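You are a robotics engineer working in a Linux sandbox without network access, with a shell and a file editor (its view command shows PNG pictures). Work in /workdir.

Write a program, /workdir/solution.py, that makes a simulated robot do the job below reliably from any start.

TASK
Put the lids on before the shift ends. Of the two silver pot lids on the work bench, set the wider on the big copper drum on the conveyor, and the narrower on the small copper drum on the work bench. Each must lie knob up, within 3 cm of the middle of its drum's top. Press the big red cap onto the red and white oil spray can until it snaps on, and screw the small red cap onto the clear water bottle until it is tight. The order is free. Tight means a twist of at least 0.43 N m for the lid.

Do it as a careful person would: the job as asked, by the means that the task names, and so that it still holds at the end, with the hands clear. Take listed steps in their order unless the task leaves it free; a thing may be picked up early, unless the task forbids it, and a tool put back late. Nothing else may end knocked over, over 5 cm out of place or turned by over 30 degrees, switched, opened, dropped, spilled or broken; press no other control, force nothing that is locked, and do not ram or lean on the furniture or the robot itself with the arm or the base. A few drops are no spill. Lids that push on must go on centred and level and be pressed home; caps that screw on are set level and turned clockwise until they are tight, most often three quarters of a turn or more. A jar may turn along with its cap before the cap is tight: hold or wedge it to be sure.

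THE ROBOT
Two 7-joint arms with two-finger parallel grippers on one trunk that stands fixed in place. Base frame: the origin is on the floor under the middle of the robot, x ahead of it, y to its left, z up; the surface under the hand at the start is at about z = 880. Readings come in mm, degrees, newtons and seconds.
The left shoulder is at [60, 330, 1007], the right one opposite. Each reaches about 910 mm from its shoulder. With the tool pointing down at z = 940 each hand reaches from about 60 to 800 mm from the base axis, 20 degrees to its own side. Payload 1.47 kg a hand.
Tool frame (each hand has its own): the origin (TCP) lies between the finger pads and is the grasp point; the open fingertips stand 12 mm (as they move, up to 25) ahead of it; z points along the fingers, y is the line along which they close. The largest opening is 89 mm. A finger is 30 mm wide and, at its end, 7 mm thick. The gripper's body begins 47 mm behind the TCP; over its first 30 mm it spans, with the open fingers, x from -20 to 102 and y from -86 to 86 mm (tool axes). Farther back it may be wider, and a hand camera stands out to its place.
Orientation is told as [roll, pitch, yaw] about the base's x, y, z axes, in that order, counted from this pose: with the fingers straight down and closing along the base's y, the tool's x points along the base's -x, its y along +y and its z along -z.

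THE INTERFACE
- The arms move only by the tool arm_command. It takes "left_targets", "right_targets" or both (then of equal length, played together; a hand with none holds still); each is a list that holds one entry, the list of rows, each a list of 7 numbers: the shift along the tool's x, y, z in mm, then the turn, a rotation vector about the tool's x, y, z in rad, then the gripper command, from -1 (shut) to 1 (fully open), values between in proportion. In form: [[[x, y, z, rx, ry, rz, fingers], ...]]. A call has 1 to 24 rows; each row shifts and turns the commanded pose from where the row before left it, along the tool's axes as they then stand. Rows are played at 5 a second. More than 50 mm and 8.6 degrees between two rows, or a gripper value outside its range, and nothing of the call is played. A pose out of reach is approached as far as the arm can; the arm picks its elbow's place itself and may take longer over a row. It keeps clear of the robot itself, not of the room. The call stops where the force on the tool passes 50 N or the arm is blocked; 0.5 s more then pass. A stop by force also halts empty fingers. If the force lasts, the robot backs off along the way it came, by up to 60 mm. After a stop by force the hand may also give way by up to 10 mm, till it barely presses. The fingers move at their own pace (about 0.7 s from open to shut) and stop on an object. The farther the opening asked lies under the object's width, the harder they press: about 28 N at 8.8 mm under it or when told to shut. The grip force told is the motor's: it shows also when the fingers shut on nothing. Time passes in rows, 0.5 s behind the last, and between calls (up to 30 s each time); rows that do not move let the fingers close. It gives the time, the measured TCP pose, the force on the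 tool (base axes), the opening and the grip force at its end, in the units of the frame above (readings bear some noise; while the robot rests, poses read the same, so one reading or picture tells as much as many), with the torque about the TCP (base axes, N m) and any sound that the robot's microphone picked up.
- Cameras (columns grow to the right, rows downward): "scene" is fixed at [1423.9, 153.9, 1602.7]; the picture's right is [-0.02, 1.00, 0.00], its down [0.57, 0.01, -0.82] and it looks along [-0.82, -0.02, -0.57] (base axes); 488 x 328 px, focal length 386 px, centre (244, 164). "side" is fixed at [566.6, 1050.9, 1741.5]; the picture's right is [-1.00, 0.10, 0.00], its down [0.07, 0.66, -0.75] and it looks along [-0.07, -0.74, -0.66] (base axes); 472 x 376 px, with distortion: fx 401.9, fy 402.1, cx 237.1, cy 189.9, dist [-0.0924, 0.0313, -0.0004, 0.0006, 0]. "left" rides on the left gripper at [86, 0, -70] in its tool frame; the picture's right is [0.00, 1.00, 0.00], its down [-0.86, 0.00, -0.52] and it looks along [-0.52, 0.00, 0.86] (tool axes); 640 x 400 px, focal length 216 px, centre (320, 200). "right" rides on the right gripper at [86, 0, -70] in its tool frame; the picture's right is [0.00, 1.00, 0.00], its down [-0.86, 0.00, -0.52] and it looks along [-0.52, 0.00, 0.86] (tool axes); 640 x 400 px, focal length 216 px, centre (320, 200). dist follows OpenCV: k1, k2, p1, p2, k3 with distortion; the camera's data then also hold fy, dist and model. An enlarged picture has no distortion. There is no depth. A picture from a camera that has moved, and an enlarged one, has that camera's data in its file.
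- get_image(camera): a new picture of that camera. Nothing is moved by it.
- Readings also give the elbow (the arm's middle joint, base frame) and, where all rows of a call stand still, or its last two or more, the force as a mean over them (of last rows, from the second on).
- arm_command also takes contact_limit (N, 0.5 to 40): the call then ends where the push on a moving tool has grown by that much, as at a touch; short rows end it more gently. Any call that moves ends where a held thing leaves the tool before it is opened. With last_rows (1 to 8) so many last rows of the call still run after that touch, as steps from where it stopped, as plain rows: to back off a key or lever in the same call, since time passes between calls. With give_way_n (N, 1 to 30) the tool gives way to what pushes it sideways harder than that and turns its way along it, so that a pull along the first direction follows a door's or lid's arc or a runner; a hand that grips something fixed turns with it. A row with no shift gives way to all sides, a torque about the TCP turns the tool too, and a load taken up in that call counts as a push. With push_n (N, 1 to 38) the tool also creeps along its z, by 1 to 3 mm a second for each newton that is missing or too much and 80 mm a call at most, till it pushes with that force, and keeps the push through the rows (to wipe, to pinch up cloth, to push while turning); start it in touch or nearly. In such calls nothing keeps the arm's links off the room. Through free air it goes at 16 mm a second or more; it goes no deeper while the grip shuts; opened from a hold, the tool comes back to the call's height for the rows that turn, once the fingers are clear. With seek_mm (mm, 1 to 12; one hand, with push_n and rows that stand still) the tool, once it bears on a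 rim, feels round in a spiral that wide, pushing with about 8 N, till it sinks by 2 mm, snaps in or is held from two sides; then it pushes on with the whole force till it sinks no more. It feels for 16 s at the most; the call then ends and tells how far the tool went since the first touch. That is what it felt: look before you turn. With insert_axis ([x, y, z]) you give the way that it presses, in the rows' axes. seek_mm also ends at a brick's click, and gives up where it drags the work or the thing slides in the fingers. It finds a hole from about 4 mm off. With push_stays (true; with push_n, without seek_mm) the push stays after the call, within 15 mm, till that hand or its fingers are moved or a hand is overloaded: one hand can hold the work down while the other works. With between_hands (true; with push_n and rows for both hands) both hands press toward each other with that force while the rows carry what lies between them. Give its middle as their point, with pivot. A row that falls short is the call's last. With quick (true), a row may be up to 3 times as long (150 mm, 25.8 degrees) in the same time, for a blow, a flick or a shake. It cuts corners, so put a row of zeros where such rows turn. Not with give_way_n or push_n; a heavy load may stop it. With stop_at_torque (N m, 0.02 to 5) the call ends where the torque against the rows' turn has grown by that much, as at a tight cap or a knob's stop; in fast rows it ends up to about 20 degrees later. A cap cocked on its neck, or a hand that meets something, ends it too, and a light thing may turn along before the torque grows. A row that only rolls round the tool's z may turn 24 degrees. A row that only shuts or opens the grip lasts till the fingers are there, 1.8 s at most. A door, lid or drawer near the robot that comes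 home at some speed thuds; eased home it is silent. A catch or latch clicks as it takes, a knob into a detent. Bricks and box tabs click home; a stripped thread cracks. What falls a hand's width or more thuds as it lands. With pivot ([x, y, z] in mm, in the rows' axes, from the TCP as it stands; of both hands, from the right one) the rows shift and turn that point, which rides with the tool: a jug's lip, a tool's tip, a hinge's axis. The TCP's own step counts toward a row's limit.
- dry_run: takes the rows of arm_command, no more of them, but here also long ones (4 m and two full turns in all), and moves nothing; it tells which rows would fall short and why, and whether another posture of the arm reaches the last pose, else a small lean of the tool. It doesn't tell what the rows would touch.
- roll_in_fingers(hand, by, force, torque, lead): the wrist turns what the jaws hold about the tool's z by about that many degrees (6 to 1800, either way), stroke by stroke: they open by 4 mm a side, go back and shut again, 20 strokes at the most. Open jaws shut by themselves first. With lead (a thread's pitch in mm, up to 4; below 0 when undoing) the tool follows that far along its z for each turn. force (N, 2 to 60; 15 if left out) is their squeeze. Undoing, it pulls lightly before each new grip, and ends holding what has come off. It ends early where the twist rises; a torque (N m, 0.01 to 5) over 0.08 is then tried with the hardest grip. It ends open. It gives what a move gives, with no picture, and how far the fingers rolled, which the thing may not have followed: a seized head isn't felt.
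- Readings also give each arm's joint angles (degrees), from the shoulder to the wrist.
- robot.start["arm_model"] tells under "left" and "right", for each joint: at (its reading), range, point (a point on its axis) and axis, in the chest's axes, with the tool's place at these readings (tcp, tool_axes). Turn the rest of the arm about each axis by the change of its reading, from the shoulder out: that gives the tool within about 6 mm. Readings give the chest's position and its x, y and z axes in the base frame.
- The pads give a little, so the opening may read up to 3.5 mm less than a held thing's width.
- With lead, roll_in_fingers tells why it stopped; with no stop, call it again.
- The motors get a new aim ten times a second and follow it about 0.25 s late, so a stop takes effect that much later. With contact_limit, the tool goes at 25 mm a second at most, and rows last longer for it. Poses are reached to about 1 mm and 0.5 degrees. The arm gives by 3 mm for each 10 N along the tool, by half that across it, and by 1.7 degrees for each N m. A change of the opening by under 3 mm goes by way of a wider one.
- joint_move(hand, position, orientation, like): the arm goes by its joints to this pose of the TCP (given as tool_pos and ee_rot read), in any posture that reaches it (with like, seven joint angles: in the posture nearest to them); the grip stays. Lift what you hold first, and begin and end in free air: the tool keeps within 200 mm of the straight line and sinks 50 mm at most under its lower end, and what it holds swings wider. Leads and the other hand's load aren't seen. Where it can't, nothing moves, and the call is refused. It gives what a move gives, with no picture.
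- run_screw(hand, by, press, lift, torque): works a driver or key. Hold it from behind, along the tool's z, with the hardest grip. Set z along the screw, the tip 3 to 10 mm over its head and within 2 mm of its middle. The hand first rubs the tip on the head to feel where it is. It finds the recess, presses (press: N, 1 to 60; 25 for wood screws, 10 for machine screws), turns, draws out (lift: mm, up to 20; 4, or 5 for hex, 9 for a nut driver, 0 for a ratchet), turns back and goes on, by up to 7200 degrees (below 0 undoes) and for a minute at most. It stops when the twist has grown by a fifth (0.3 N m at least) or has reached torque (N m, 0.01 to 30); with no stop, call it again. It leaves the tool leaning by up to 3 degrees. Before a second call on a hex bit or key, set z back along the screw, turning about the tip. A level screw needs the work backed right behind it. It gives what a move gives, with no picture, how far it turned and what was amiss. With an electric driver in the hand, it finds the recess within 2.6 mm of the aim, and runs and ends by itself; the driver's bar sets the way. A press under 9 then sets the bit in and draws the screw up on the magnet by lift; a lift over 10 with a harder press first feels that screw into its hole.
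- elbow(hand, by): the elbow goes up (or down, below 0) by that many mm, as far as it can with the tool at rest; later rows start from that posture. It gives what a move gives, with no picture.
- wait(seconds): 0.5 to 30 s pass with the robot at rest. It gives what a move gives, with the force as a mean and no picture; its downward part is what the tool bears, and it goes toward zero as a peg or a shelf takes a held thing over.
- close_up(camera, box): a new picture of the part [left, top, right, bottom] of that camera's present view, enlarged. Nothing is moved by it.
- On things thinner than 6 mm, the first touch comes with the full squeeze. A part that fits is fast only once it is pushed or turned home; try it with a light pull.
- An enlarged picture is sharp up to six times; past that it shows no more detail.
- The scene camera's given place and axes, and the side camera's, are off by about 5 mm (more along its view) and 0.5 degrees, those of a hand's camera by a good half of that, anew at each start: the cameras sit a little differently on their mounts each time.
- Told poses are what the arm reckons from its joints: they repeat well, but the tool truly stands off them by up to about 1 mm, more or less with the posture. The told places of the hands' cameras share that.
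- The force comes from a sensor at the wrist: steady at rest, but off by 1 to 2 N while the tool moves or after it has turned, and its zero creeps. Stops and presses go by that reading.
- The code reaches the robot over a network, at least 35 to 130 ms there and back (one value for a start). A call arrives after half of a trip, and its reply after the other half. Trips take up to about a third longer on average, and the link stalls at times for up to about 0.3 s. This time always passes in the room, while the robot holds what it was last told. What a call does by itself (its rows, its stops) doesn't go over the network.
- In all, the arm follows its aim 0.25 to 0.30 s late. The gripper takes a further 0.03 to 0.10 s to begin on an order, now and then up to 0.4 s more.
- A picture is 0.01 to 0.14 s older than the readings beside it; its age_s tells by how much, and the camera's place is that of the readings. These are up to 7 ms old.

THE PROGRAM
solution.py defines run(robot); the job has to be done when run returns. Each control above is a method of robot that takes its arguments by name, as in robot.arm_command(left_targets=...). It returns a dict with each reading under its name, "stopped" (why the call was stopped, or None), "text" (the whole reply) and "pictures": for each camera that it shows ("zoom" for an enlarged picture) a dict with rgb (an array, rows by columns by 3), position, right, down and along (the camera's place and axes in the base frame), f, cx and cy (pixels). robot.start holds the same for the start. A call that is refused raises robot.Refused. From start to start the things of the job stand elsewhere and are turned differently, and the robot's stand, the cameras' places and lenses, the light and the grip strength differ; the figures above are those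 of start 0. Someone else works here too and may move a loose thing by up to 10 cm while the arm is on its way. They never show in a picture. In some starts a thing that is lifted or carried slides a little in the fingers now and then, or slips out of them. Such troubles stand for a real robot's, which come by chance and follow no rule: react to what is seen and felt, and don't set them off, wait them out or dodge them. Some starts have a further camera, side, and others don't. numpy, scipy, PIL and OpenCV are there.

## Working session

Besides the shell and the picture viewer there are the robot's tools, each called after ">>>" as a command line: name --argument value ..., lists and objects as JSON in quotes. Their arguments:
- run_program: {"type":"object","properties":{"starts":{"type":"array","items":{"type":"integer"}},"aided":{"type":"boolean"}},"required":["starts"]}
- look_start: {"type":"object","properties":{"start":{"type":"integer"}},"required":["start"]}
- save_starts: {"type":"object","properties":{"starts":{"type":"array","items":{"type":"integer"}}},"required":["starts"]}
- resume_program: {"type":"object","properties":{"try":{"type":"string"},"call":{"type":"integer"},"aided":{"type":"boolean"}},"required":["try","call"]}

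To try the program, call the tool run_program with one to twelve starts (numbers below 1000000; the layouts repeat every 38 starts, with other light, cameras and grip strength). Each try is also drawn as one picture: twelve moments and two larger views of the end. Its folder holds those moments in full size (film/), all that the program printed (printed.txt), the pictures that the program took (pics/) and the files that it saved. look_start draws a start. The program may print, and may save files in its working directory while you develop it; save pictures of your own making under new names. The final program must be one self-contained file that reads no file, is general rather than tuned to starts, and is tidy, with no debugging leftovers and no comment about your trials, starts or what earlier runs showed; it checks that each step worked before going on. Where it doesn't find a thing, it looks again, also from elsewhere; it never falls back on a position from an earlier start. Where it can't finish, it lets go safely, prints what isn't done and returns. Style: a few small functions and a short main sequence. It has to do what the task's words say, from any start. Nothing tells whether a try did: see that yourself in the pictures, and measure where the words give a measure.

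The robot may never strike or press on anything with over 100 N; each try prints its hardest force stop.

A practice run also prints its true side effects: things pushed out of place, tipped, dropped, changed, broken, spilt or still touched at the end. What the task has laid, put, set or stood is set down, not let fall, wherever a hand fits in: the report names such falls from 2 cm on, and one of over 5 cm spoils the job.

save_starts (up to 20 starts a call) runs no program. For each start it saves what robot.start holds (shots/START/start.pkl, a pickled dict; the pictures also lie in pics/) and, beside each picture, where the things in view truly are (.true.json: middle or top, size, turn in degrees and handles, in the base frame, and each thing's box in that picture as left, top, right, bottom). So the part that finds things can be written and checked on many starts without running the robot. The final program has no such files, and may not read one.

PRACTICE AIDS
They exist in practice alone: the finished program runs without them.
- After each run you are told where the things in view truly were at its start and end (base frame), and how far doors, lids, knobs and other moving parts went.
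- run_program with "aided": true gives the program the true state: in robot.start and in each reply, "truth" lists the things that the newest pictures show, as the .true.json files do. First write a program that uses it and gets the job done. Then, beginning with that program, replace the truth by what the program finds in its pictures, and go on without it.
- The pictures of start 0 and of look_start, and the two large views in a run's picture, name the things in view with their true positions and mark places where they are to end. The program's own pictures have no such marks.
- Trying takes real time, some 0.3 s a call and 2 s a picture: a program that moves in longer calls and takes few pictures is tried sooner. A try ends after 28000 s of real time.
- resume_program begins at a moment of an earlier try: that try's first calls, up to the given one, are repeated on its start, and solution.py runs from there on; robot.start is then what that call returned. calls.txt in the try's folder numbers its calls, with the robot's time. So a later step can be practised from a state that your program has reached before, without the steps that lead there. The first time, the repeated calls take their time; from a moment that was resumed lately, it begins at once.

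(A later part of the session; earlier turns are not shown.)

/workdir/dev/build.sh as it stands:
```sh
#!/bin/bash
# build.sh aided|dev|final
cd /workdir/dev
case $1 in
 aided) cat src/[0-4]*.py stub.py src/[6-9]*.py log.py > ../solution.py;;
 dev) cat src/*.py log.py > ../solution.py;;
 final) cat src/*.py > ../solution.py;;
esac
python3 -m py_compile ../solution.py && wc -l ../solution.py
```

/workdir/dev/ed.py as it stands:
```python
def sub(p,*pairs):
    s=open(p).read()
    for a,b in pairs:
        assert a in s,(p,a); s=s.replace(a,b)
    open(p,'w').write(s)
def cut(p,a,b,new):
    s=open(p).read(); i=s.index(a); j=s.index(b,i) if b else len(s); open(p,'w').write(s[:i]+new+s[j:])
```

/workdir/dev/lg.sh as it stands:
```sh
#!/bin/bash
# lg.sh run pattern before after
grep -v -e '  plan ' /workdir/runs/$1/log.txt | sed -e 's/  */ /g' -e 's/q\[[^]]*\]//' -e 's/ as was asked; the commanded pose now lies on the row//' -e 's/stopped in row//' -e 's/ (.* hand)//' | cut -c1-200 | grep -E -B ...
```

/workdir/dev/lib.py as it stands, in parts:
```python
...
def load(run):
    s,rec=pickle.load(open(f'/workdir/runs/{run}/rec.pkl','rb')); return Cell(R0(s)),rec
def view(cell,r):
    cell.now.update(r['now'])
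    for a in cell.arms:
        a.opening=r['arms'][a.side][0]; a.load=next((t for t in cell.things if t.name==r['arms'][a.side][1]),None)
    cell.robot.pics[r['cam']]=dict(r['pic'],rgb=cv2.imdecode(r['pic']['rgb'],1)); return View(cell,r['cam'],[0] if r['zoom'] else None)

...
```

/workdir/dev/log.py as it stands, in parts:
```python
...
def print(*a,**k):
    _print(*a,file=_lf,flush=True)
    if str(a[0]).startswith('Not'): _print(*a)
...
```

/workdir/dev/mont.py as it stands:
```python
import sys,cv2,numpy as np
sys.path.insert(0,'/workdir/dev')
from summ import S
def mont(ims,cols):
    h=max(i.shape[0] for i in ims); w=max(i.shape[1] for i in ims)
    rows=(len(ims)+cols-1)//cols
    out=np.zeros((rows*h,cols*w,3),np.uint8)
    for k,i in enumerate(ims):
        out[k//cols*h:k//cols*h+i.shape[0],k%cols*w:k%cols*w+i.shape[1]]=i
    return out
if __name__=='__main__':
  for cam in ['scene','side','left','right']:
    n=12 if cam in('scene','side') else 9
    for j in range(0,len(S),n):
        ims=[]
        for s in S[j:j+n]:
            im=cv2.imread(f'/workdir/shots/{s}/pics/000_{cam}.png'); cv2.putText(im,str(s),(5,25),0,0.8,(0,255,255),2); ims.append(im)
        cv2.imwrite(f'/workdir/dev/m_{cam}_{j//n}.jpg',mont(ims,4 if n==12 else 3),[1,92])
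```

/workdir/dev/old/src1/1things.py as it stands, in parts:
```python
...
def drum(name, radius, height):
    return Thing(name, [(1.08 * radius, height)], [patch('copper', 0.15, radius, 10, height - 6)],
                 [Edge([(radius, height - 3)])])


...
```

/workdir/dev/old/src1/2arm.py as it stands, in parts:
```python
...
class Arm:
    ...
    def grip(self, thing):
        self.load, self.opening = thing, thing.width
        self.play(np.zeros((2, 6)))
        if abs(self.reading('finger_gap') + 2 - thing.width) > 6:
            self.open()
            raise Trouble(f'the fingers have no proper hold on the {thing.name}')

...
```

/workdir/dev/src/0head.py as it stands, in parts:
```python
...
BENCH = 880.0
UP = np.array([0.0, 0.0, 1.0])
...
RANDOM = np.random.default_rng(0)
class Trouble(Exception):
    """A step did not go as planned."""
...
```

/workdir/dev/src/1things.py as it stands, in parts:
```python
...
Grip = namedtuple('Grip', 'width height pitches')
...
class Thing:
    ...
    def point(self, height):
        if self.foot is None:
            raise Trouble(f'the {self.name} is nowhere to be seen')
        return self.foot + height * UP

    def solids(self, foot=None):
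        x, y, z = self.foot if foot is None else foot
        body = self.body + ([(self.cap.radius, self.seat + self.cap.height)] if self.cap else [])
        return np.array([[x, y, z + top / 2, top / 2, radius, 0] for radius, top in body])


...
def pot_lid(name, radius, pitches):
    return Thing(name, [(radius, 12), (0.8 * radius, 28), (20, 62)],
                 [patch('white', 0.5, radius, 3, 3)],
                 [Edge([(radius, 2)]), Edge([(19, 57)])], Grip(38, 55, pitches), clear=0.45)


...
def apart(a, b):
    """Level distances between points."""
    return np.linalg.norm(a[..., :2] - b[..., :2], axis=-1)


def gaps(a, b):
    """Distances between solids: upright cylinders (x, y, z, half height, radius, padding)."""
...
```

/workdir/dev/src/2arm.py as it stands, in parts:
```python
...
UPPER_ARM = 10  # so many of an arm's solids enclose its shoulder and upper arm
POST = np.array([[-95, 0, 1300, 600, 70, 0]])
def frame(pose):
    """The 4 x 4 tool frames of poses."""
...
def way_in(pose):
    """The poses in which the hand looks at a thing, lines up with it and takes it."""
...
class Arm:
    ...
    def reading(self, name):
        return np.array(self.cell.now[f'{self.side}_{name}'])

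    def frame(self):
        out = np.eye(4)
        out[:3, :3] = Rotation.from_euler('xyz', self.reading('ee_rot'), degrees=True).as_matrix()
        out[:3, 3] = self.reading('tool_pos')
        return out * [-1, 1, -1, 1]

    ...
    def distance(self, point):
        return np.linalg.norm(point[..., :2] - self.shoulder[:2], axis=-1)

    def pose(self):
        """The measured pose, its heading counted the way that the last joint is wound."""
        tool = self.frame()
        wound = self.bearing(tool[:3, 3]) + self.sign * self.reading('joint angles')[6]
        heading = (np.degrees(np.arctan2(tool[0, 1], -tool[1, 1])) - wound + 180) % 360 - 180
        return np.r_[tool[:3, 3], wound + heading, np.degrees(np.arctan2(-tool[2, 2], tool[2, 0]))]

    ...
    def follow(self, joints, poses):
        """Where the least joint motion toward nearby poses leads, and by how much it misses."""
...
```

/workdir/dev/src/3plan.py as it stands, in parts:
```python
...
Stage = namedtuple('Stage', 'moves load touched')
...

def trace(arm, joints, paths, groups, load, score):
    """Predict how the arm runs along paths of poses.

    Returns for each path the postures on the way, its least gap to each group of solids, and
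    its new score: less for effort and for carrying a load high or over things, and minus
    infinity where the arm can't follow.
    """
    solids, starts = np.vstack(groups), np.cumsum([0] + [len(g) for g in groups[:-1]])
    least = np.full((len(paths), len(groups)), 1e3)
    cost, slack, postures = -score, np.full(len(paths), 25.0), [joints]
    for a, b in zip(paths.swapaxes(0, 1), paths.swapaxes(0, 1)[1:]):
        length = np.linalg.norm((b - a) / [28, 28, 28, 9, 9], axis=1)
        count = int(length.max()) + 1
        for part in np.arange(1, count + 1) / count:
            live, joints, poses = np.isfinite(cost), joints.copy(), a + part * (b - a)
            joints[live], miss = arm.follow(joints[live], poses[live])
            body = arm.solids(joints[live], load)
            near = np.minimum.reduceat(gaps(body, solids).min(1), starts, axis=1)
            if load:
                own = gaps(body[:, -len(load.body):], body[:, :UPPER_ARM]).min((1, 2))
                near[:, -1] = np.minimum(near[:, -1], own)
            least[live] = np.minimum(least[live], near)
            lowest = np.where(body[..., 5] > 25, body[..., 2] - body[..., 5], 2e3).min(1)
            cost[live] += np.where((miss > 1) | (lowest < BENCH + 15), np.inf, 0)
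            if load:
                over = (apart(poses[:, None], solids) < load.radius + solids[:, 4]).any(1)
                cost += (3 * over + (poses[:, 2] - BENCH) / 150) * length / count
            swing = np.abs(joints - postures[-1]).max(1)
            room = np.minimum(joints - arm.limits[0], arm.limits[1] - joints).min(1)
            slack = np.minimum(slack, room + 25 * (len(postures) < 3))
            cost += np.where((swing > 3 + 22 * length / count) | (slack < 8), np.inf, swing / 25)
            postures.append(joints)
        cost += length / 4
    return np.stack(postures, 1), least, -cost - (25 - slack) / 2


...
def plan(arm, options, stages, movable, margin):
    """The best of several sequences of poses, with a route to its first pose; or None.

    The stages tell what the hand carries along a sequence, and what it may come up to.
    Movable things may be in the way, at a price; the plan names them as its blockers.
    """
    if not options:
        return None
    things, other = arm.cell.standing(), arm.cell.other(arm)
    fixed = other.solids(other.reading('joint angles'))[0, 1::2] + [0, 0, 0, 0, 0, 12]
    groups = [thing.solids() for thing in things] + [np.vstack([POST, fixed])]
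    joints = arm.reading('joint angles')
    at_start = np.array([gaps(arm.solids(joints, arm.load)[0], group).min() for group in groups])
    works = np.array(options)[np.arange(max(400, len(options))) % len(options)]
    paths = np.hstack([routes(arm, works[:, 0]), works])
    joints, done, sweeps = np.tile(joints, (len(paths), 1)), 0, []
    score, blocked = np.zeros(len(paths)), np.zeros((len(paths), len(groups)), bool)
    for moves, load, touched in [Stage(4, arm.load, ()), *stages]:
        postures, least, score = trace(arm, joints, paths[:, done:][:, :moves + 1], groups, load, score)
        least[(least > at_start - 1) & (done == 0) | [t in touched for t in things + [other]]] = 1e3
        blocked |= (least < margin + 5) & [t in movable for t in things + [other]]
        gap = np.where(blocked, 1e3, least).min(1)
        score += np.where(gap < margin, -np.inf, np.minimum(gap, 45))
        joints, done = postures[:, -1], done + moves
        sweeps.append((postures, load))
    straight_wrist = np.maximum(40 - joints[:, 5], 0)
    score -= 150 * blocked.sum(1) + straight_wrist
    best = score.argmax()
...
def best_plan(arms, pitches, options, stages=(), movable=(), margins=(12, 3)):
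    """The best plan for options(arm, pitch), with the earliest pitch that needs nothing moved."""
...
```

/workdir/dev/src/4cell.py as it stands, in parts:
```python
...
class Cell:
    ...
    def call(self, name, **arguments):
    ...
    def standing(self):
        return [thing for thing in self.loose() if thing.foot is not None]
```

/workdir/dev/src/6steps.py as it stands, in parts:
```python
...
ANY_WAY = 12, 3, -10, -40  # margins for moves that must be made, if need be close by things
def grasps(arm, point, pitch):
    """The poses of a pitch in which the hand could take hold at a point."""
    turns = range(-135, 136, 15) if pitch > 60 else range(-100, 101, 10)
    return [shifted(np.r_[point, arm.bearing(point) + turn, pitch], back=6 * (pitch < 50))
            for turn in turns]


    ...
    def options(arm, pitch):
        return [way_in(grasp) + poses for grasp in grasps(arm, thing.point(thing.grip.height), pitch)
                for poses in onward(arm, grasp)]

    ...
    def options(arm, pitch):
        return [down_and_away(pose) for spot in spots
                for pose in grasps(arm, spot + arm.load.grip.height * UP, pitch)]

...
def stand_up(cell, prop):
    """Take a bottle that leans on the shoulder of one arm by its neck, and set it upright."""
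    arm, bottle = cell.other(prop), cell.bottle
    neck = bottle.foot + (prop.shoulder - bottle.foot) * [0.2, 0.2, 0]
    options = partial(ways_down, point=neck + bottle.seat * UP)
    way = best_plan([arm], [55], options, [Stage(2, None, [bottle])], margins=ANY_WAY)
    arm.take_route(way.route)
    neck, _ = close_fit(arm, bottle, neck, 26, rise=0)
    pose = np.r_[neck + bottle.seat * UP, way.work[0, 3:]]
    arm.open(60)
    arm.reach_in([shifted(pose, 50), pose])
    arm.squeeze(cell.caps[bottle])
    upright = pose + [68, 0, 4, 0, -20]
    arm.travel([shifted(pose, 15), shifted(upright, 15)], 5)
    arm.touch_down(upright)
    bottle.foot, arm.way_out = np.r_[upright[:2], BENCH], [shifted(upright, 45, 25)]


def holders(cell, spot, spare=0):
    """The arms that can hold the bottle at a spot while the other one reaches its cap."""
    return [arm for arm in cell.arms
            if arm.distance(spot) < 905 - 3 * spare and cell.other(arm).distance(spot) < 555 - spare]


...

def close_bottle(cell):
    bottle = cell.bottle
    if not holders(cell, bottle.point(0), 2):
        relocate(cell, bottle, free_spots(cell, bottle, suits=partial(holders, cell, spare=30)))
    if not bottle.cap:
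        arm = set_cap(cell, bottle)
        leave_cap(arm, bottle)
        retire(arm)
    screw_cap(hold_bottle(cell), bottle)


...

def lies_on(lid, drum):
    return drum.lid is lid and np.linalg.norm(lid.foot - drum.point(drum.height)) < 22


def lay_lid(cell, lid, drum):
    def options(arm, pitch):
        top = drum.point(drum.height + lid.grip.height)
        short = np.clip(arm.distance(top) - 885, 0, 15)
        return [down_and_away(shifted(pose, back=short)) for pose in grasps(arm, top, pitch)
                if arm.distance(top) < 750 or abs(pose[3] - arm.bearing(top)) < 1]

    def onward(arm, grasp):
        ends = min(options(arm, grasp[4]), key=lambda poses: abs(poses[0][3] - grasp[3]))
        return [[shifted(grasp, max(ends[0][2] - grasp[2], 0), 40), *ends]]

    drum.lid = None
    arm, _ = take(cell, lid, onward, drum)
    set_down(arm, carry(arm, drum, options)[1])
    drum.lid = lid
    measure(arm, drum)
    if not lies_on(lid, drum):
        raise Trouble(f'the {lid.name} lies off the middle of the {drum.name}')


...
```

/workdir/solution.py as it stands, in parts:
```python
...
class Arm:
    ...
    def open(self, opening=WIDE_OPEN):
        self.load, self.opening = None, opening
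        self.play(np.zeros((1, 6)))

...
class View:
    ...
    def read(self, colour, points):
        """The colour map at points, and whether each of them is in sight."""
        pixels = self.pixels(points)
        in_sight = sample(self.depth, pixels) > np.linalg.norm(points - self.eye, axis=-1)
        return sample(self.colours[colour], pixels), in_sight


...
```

```bash
cd /workdir/dev; cat > e1.py <<'E'
from ed import *
sub('src/6steps.py',("""def lies_on(lid, drum):
    return drum.lid is lid and np.linalg.norm(lid.foot - drum.point(drum.height)) < 22
""","""def lies_on(lid, drum, within=40):
    return drum.lid is lid and np.linalg.norm(lid.foot - drum.point(drum.height)) < within
"""),
("""    if not lies_on(lid, drum):
        raise Trouble(f'the {lid.name} lies off""","""    if not lies_on(lid, drum, 22):
        drum.lid = None
        raise Trouble(f'the {lid.name} lies off"""))
E
python3 e1.py; python3 st.py 028 | cut -c1-220 | head -30; grep -h -o "leant on[^']*" ../runs/028*/log.txt | sort | uniq -c
```

```text
028_start152 looks1 miss1; roll257
028_start153 looks7 miss0; roll243; #209 !narrow lid is not in the finge; #229 !e is no clear way for the hand; #286 !e is no clear way for the hand; #303 !e is no clear way for the hand; #321 !e is no clear way for the 
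028_start154 looks1 noside; miss0; roll244
028_start155 looks1 noside; miss0; roll263
028_start156 looks2 noside; miss0; roll262; #196 !fingers have no proper hold on; #205  narrow lid [341, 104, 911] tilt 0
028_start158 looks1 miss2; roll232
028_start159 looks7 miss1; roll257; >bot; #247 !narrow lid is not in the finge; #255  narrow lid [5, 166, 774] tilt 132; #309 !narrow lid is not where it sho; #342 !narrow lid is not where it sho; #374 !narrow lid is not
028_start161 looks1 noside; miss0; roll258
028_start162 looks1 miss0; roll252
028_start163 looks2 noside; miss0; roll252; >bot; #186 !wide lid is not in the fingers; >bot
028_start186 looks1 noside; miss1; roll240; #192  narrow lid [305, 733, 911] tilt 0; #192  narrow lid [319, 746, 911] tilt 0; #192  narrow lid [350, 776, 911] tilt 0
028_start198 looks2 noside; #74 !big cap is not in the fingers.; #100  big cap [344, -79, 903] tilt 0; att (None, False_) 0; miss2; roll262
```

View /workdir/runs/028_start198/film.png

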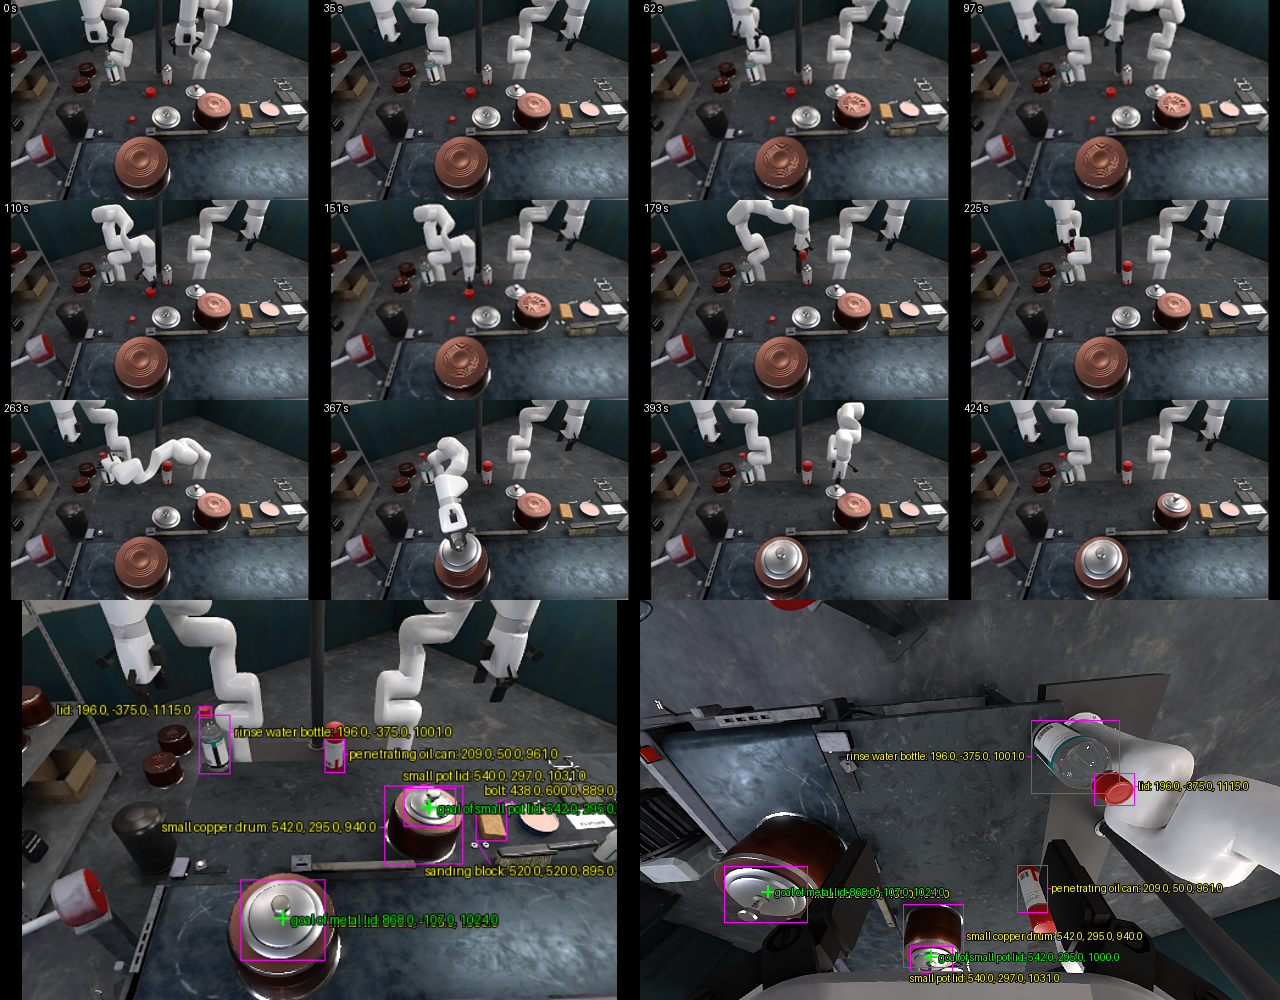

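```bash
cd /workdir/dev; ./lg.sh 028_start198 "== stand_up" 0 17 | cut -c1-130; ./lg.sh 028_start186 "TRULY shifted narrow" 5 3 | cut -c1-170; ./lg.sh 028_start156 "no proper hold" 9 1 | cut -c1-150
```

```text
== stand_up right
 #41 [73] arm l [ 247.7 18.7 1261.3 -9.9 76.4] F[-1.7 1. -0.5] Mz-0.05 gap 88.8  
 #42 [78] arm l [ 182.9 -298.6 1167.7 -133.2 54.9] F[-0.7 0.5 0.2] Mz0.06 gap 88.8  
 fit @15 left neck bottle score 0.53 raw err [33.8 14.8 15.1] tilt 22
 #45 [79] arm l [ 183.1 -298.5 1167.2 -133.2 54.9] F[-0.4 0.7 -0.2] Mz0.06 gap 60.0  
 #46 [80] arm l [ 141. -359.8 1157.6 -132.9 55.1] F[-0.2 0.2 -0.4] Mz0.01 gap 60.0  
 #47 [83] arm l [ 139.2 -359.4 1108.9 -132.8 55.2] F[0. 0.1 0. ] Mz0.0 gap 60.0  4 
 #48 [84] arm l [ 139.6 -359.9 1111. -133.1 54.8] F[ 0.6 -1.2 1.6] Mz-0.11 gap 31.2  
 #49 [85] arm l [ 141.9 -359.2 1116.9 -133. 55.2] F[ 2.5 0. -7.3] Mz-0.05 gap 29.1  
 #50 [89] arm l [ 206.8 -359.1 1130.5 -133.2 35.2] F[ 0.3 0.2 -6.9] Mz-0.01 gap 29.1  
 #51 [91] arm l [ 207.3 -359.4 1119.9 -133.1 34.9] F[-0.1 -0.4 -3.3] Mz-0.01 gap 29.1  3  9: TOUCH's 
 #52 [92] arm l [ 207.1 -359.7 1119.7 -133.1 35.2] F[ 0.1 -0.1 -0.3] Mz-0.01 gap 88.8  
 #53 [94] arm l [ 225.5 -340.4 1157.1 -133. 34.8] F[0. 0.1 0.1] Mz0.0 gap 88.8  
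 #54 [97] arm l [ 300.8 -51.7 1224.9 -51.3 75.4] F[-1.3 -0.2 0.2] Mz0.04 gap 88.8  
 #55 [102] arm l [ 382.8 429.7 1280.3 94.9 90. ] F[-0.8 -0.2 0. ] Mz0.0 gap 88.8  
 #56 [103] joi l [ 379.9 430.3 1279.9 94.7 89.9] F[-0.8 -0.5 0.1] Mz0.0 gap 88.8  
 survey @19 big drum:4 small drum:3 wide lid:3 narrow lid:3 bottle:19 spray can:2 big cap:1 small cap:2
== close_can 
 #187 [254] joi l [ 380.3 430.1 1280.2 94.9 90. ] F[ 0. 0.1 -0.8] Mz0.01 gap 88.9  
 survey @80 big drum:3 small drum:5 wide lid:2 narrow lid:7 bottle:0 spray can:1
== lay_lid narrow lid small drum
 #191 [258] arm l [ 351.9 571.4 1146.2 106.7 88. ] F[-0.3 0. -0.5] Mz0.01 gap 88.9  
 #192 [260] arm l [ 283.9 718.7 1009.5 120.1 90.1] F[-0.4 0.2 -0.7] Mz0.02 gap 88.9  
 TRULY shifted narrow lid [291. 720. 880.] [305.0, 733.0, 911.0] tilt 0
 TRULY shifted narrow lid [305. 733. 880.] [319.0, 746.0, 911.0] tilt 0
 survey @83 big drum:3 small drum:5 wide lid:2 narrow lid:51 bottle:0 spray can:1
 TRULY shifted narrow lid [333. 759. 880.] [350.0, 776.0, 911.0] tilt 0
 fit @84 left measure narrow lid score 0.22 raw err [ 1.1 -57.7 -7.7] tilt 0
 measure narrow lid [357.2 781.1 882. ] err [1.2 0.1 2. ]
 #200 [263] arm l [ 321.4 750. 1011.9 125.8 90.1] F[ 0. 0.1 -0.3] Mz0.02 gap 88.9  
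 #186 [286] arm l [ 355.6 295.4 1144.4 99. 89.5] F[-0.5 -0.6 2.3] Mz0.0 gap 88.9  
 #187 [288] arm l [ 331.1 159.5 1011. 103.4 90.4] F[-0.4 -0.5 2.1] Mz-0.01 gap 88.9  
 survey @79 big drum:2 small drum:5 wide lid:3 narrow lid:3 bottle:3 spray can:0
 fit @80 left measure narrow lid score 0.65 raw err [ 4.3 2.8 -9.5] tilt 0
 measure narrow lid [335.8 164. 880. ] err [2.8 1. 0. ]
 #193 [289] arm l [ 336.2 164.4 1010.4 102.8 90. ] F[-0.5 -0.6 2.3] Mz-0.01 gap 88.9  
 #194 [290] arm l [336. 164.4 984.6 102.8 89.9] F[-0.2 -0.5 1.9] Mz0.0 gap 88.9  
 #195 [293] arm l [336.2 163.7 935. 103.3 90. ] F[-0.2 0. -0.1] Mz-0.01 gap 88.9  4 
 #196 [294] arm l [336.2 163.8 935.1 103.3 90.1] F[-0.1 0. -0.2] Mz0.0 gap 0.0  
Looking again, as the fingers have no proper hold on the narrow lid.
 #197 [296] arm l [336.2 163.8 935.1 103.3 90.1] F[-0.2 -0. -0.1] Mz0.0 gap 88.9  
```

```bash
cd /workdir/dev; sed -i 's/upright = pose + \[68, 0, 4, 0, -20\]/upright = pose + [68, 0, 4, 0, 22 * np.cos(np.radians(pose[3]))]/' src/6steps.py; cat > t_su.py <<'E'
from lib import *
c,rec=load('028_start198')
r=rec[13]; view(c,r)
for t in c.things: t.foot=rec[15]['feet'][t.name]
print(c.arms[0].pose(),c.arms[1].pose(),c.bottle.foot)
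prop=c.arms[1]; arm=c.arms[0]; f=c.bottle.foot
for k in range(10):
    c.bottle.foot=f+np.r_[RANDOM.normal(0,4,2),0]; bottle=c.bottle
    neck = bottle.foot + (prop.shoulder - bottle.foot) * [0.2, 0.2, 0]
    way = best_plan([arm], [55], partial(ways_down, point=neck + bottle.seat * UP), [Stage(2, None, [bottle])], margins=ANY_WAY)
    print(way.work[0,3].round(),round(way.score),end='; ')
E
OMP_NUM_THREADS=1 python3 t_su.py
```

```text
[ 380.3  429.8 1279.7   94.8   90. ] [ 380.3 -430.  1280.6  -94.9   89.8] [ 162.37 -345.72  880.  ]
-133.0 19; -133.0 17; -143.0 15; -143.0 13; -133.0 21; -133.0 24; -143.0 15; -133.0 18; -133.0 15; -143.0 12; 
```

```bash
cd /workdir/dev; ./build.sh final; awk 'length>100{print FILENAME": "FNR": "$0}' src/*.py; python3 -m pyflakes ../solution.py 2>&1 | head -3; tail -c 120 ../solution.py | cat -A | tail -5; python3 - <<'E'
import ast,re
s=open('/workdir/solution.py').read(); t=ast.parse(s)
for n in ast.walk(t):
    if isinstance(n,ast.FunctionDef):
        if len(re.findall(r'\b'+n.name+r'\b',s))<2: print('unused',n.name)
        if n.end_lineno-n.lineno>24: print('long',n.name,n.end_lineno-n.lineno+1)
for n in t.body:
    if isinstance(n,(ast.Import,ast.ImportFrom)):
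        for a in n.names:
            if len(re.findall(r'\b'+(a.asname or a.name)+r'\b',s))<2: print('unused',a.name)
E
```

```text
1225 ../solution.py
src/1things.py: 82:     return Thing('spray can', [(33, 138), (18, 162)], marks, edges, Grip(66, 133, (90, 60, 10)), seat=131)
src/2arm.py: 208:         angles = Rotation.from_matrix(frame(pose)[:3, :3] * [-1, 1, -1]).as_euler('xyz', degrees=True)
src/3plan.py: 44:     """A random way from the present pose toward each goal: up, and over by way of a pose between."""
src/3plan.py: 80:         postures, least, score = trace(arm, joints, paths[:, done:][:, :moves + 1], groups, load, score)
src/3plan.py: 92:     sweep = np.vstack([body for postures, load in sweeps for body in arm.solids(postures[best], load)])
src/4cell.py: 11:         self.lids = [pot_lid('wide lid', 87.5, (30, 22, 38)), pot_lid('narrow lid', 70, (90, 65, 40))]
src/6steps.py: 67:         return [way_in(grasp) + poses for grasp in grasps(arm, thing.point(thing.grip.height), pitch)
src/6steps.py: 191:         over = min((poses[1] for poses in options(arm, grasp[4])), key=lambda p: abs(p[3] - grasp[3]))
src/6steps.py: 284:             if arm.distance(spot) < 905 - 3 * spare and cell.other(arm).distance(spot) < 555 - spare]
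python3.13: No module named pyflakes
       unsure = True$
    else:$
        give_up(cell)$
    for name in pending(cell):$
        print(f'Not done: {name}.')$
long trace 34
long plan 33
long approach 26
long tip_over 27
unused run
```

```bash
cd /workdir/dev; cat > e1.py <<'E'
from ed import *
sub('src/1things.py',("""marks, edges, Grip(66, 133, (90, 60, 10)), seat=131)""","""marks, edges,
                 Grip(66, 133, (90, 60, 10)), seat=131)"""))
sub('src/2arm.py',("""        angles = Rotation.from_matrix(frame(pose)[:3, :3] * [-1, 1, -1]).as_euler('xyz', degrees=True)
        self.cell.call('joint_move', hand=self.side, position=pose[:3].tolist(),
                       orientation=angles.tolist(), like=[*map(float, joints)])
""","""        turn = Rotation.from_matrix(frame(pose)[:3, :3] * [-1, 1, -1])
        self.cell.call('joint_move', hand=self.side, position=pose[:3].tolist(),
                       orientation=turn.as_euler('xyz', degrees=True).tolist(),
                       like=[*map(float, joints)])
"""))
cut('src/3plan.py','def trace(','def trace(','''def obstacles(arm, things):
    """A group of solids for each thing, and a last one for the post and the other arm."""
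    other = arm.cell.other(arm)
    links = other.solids(other.reading('joint angles'))[0, 1::2] + [0, 0, 0, 0, 0, 12]
    return [thing.solids() for thing in things] + [np.vstack([POST, links])]


def clearances(bodies, groups, load):
    """The least gap of each of an arm's bodies to each group; the last takes in its upper arm."""
    starts = np.cumsum([0] + [len(group) for group in groups[:-1]])
    near = np.minimum.reduceat(gaps(bodies, np.vstack(groups)).min(1), starts, axis=1)
    if load:
        own = gaps(bodies[:, -len(load.body):], bodies[:, :UPPER_ARM]).min((1, 2))
        near[:, -1] = np.minimum(near[:, -1], own)
    return near


def carrying_cost(load, poses, solids):
    """The price of carrying a load high, or over other things."""
    over = (apart(poses[:, None], solids) < load.radius + solids[:, 4]).any(1)
    return 3 * over + (poses[:, 2] - BENCH) / 150


''')
sub('src/3plan.py',
("""    solids, starts = np.vstack(groups), np.cumsum([0] + [len(g) for g in groups[:-1]])
""",""),
("""    its new score: less for effort and for carrying a load high or over things, and minus
    infinity where the arm can't follow.
""","""    its new score: less for effort, and minus infinity where the arm can't follow.
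"""),
("""            body = arm.solids(joints[live], load)
            near = np.minimum.reduceat(gaps(body, solids).min(1), starts, axis=1)
            if load:
                own = gaps(body[:, -len(load.body):], body[:, :UPPER_ARM]).min((1, 2))
                near[:, -1] = np.minimum(near[:, -1], own)
            least[live] = np.minimum(least[live], near)
            lowest = np.where(body[..., 5] > 25, body[..., 2] - body[..., 5], 2e3).min(1)
""","""            bodies = arm.solids(joints[live], load)
            least[live] = np.minimum(least[live], clearances(bodies, groups, load))
            lowest = np.where(bodies[..., 5] > 25, bodies[..., 2] - bodies[..., 5], 2e3).min(1)
"""),
("""                over = (apart(poses[:, None], solids) < load.radius + solids[:, 4]).any(1)
                cost += (3 * over + (poses[:, 2] - BENCH) / 150) * length / count
""","""                cost += carrying_cost(load, poses, np.vstack(groups)) * length / count
"""),
("A random way from the present pose toward each goal: up, and over by way of a pose between.","A random way from the present pose toward each goal: up, and over by a pose between."),
("""    things, other = arm.cell.standing(), arm.cell.other(arm)
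    fixed = other.solids(other.reading('joint angles'))[0, 1::2] + [0, 0, 0, 0, 0, 12]
    groups = [thing.solids() for thing in things] + [np.vstack([POST, fixed])]
    joints = arm.reading('joint angles')
""","""    things, joints = arm.cell.standing(), arm.reading('joint angles')
    groups, owners = obstacles(arm, things), things + [arm.cell]
"""),
("""        postures, least, score = trace(arm, joints, paths[:, done:][:, :moves + 1], groups, load, score)
""","""        part = paths[:, done:done + moves + 1]
        postures, least, score = trace(arm, joints, part, groups, load, score)
"""),
("for t in things + [other]]] = 1e3","for t in owners]] = 1e3"),("for t in things + [other]]","for t in owners]"),
("""    sweep = np.vstack([body for postures, load in sweeps for body in arm.solids(postures[best], load)])
""","""    sweep = np.vstack([np.vstack(arm.solids(postures[best], load)) for postures, load in sweeps])
"""))
sub('src/4cell.py',("(30, 22, 38)), pot_lid(","(30, 22, 38)),\n                     pot_lid("))
sub('src/6steps.py',("""        return [way_in(grasp) + poses for grasp in grasps(arm, thing.point(thing.grip.height), pitch)
""","""        return [way_in(grasp) + poses
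                for grasp in grasps(arm, thing.point(thing.grip.height), pitch)
"""),
("""        over = min((poses[1] for poses in options(arm, grasp[4])), key=lambda p: abs(p[3] - grasp[3]))
""","""        over = min(options(arm, grasp[4]), key=lambda poses: abs(poses[0][3] - grasp[3]))[1]
"""),
("""    return [arm for arm in cell.arms
            if arm.distance(spot) < 905 - 3 * spare and cell.other(arm).distance(spot) < 555 - spare]
""","""    return [arm for arm in cell.arms if arm.distance(spot) < 905 - 3 * spare
            and cell.other(arm).distance(spot) < 555 - spare]
"""),
("""def close_bottle(cell):
""",'''def close_bottle(cell):
    """Set the small cap on the bottle, then hold the bottle and screw the cap tight."""
'''),
("""def lay_lid(cell, lid, drum):
""",'''def lay_lid(cell, lid, drum):
    """Carry a lid by its knob to the middle of its drum, and look whether it lies there."""
'''))
E
python3 e1.py; ./build.sh final; awk 'length>100{print FILENAME": "FNR": "$0}' src/*.py; time OMP_NUM_THREADS=1 timeout 570 python3 mock.py all md 1 2>&1 | cut -c1-60 | awk '$2!="ok"{print} $2=="ok"{n++} END{print n" ok"}'
```

```text
1246 ../solution.py
33 ok
real	8m16.532s
user	13m21.309s
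sys	3m1.037s
```

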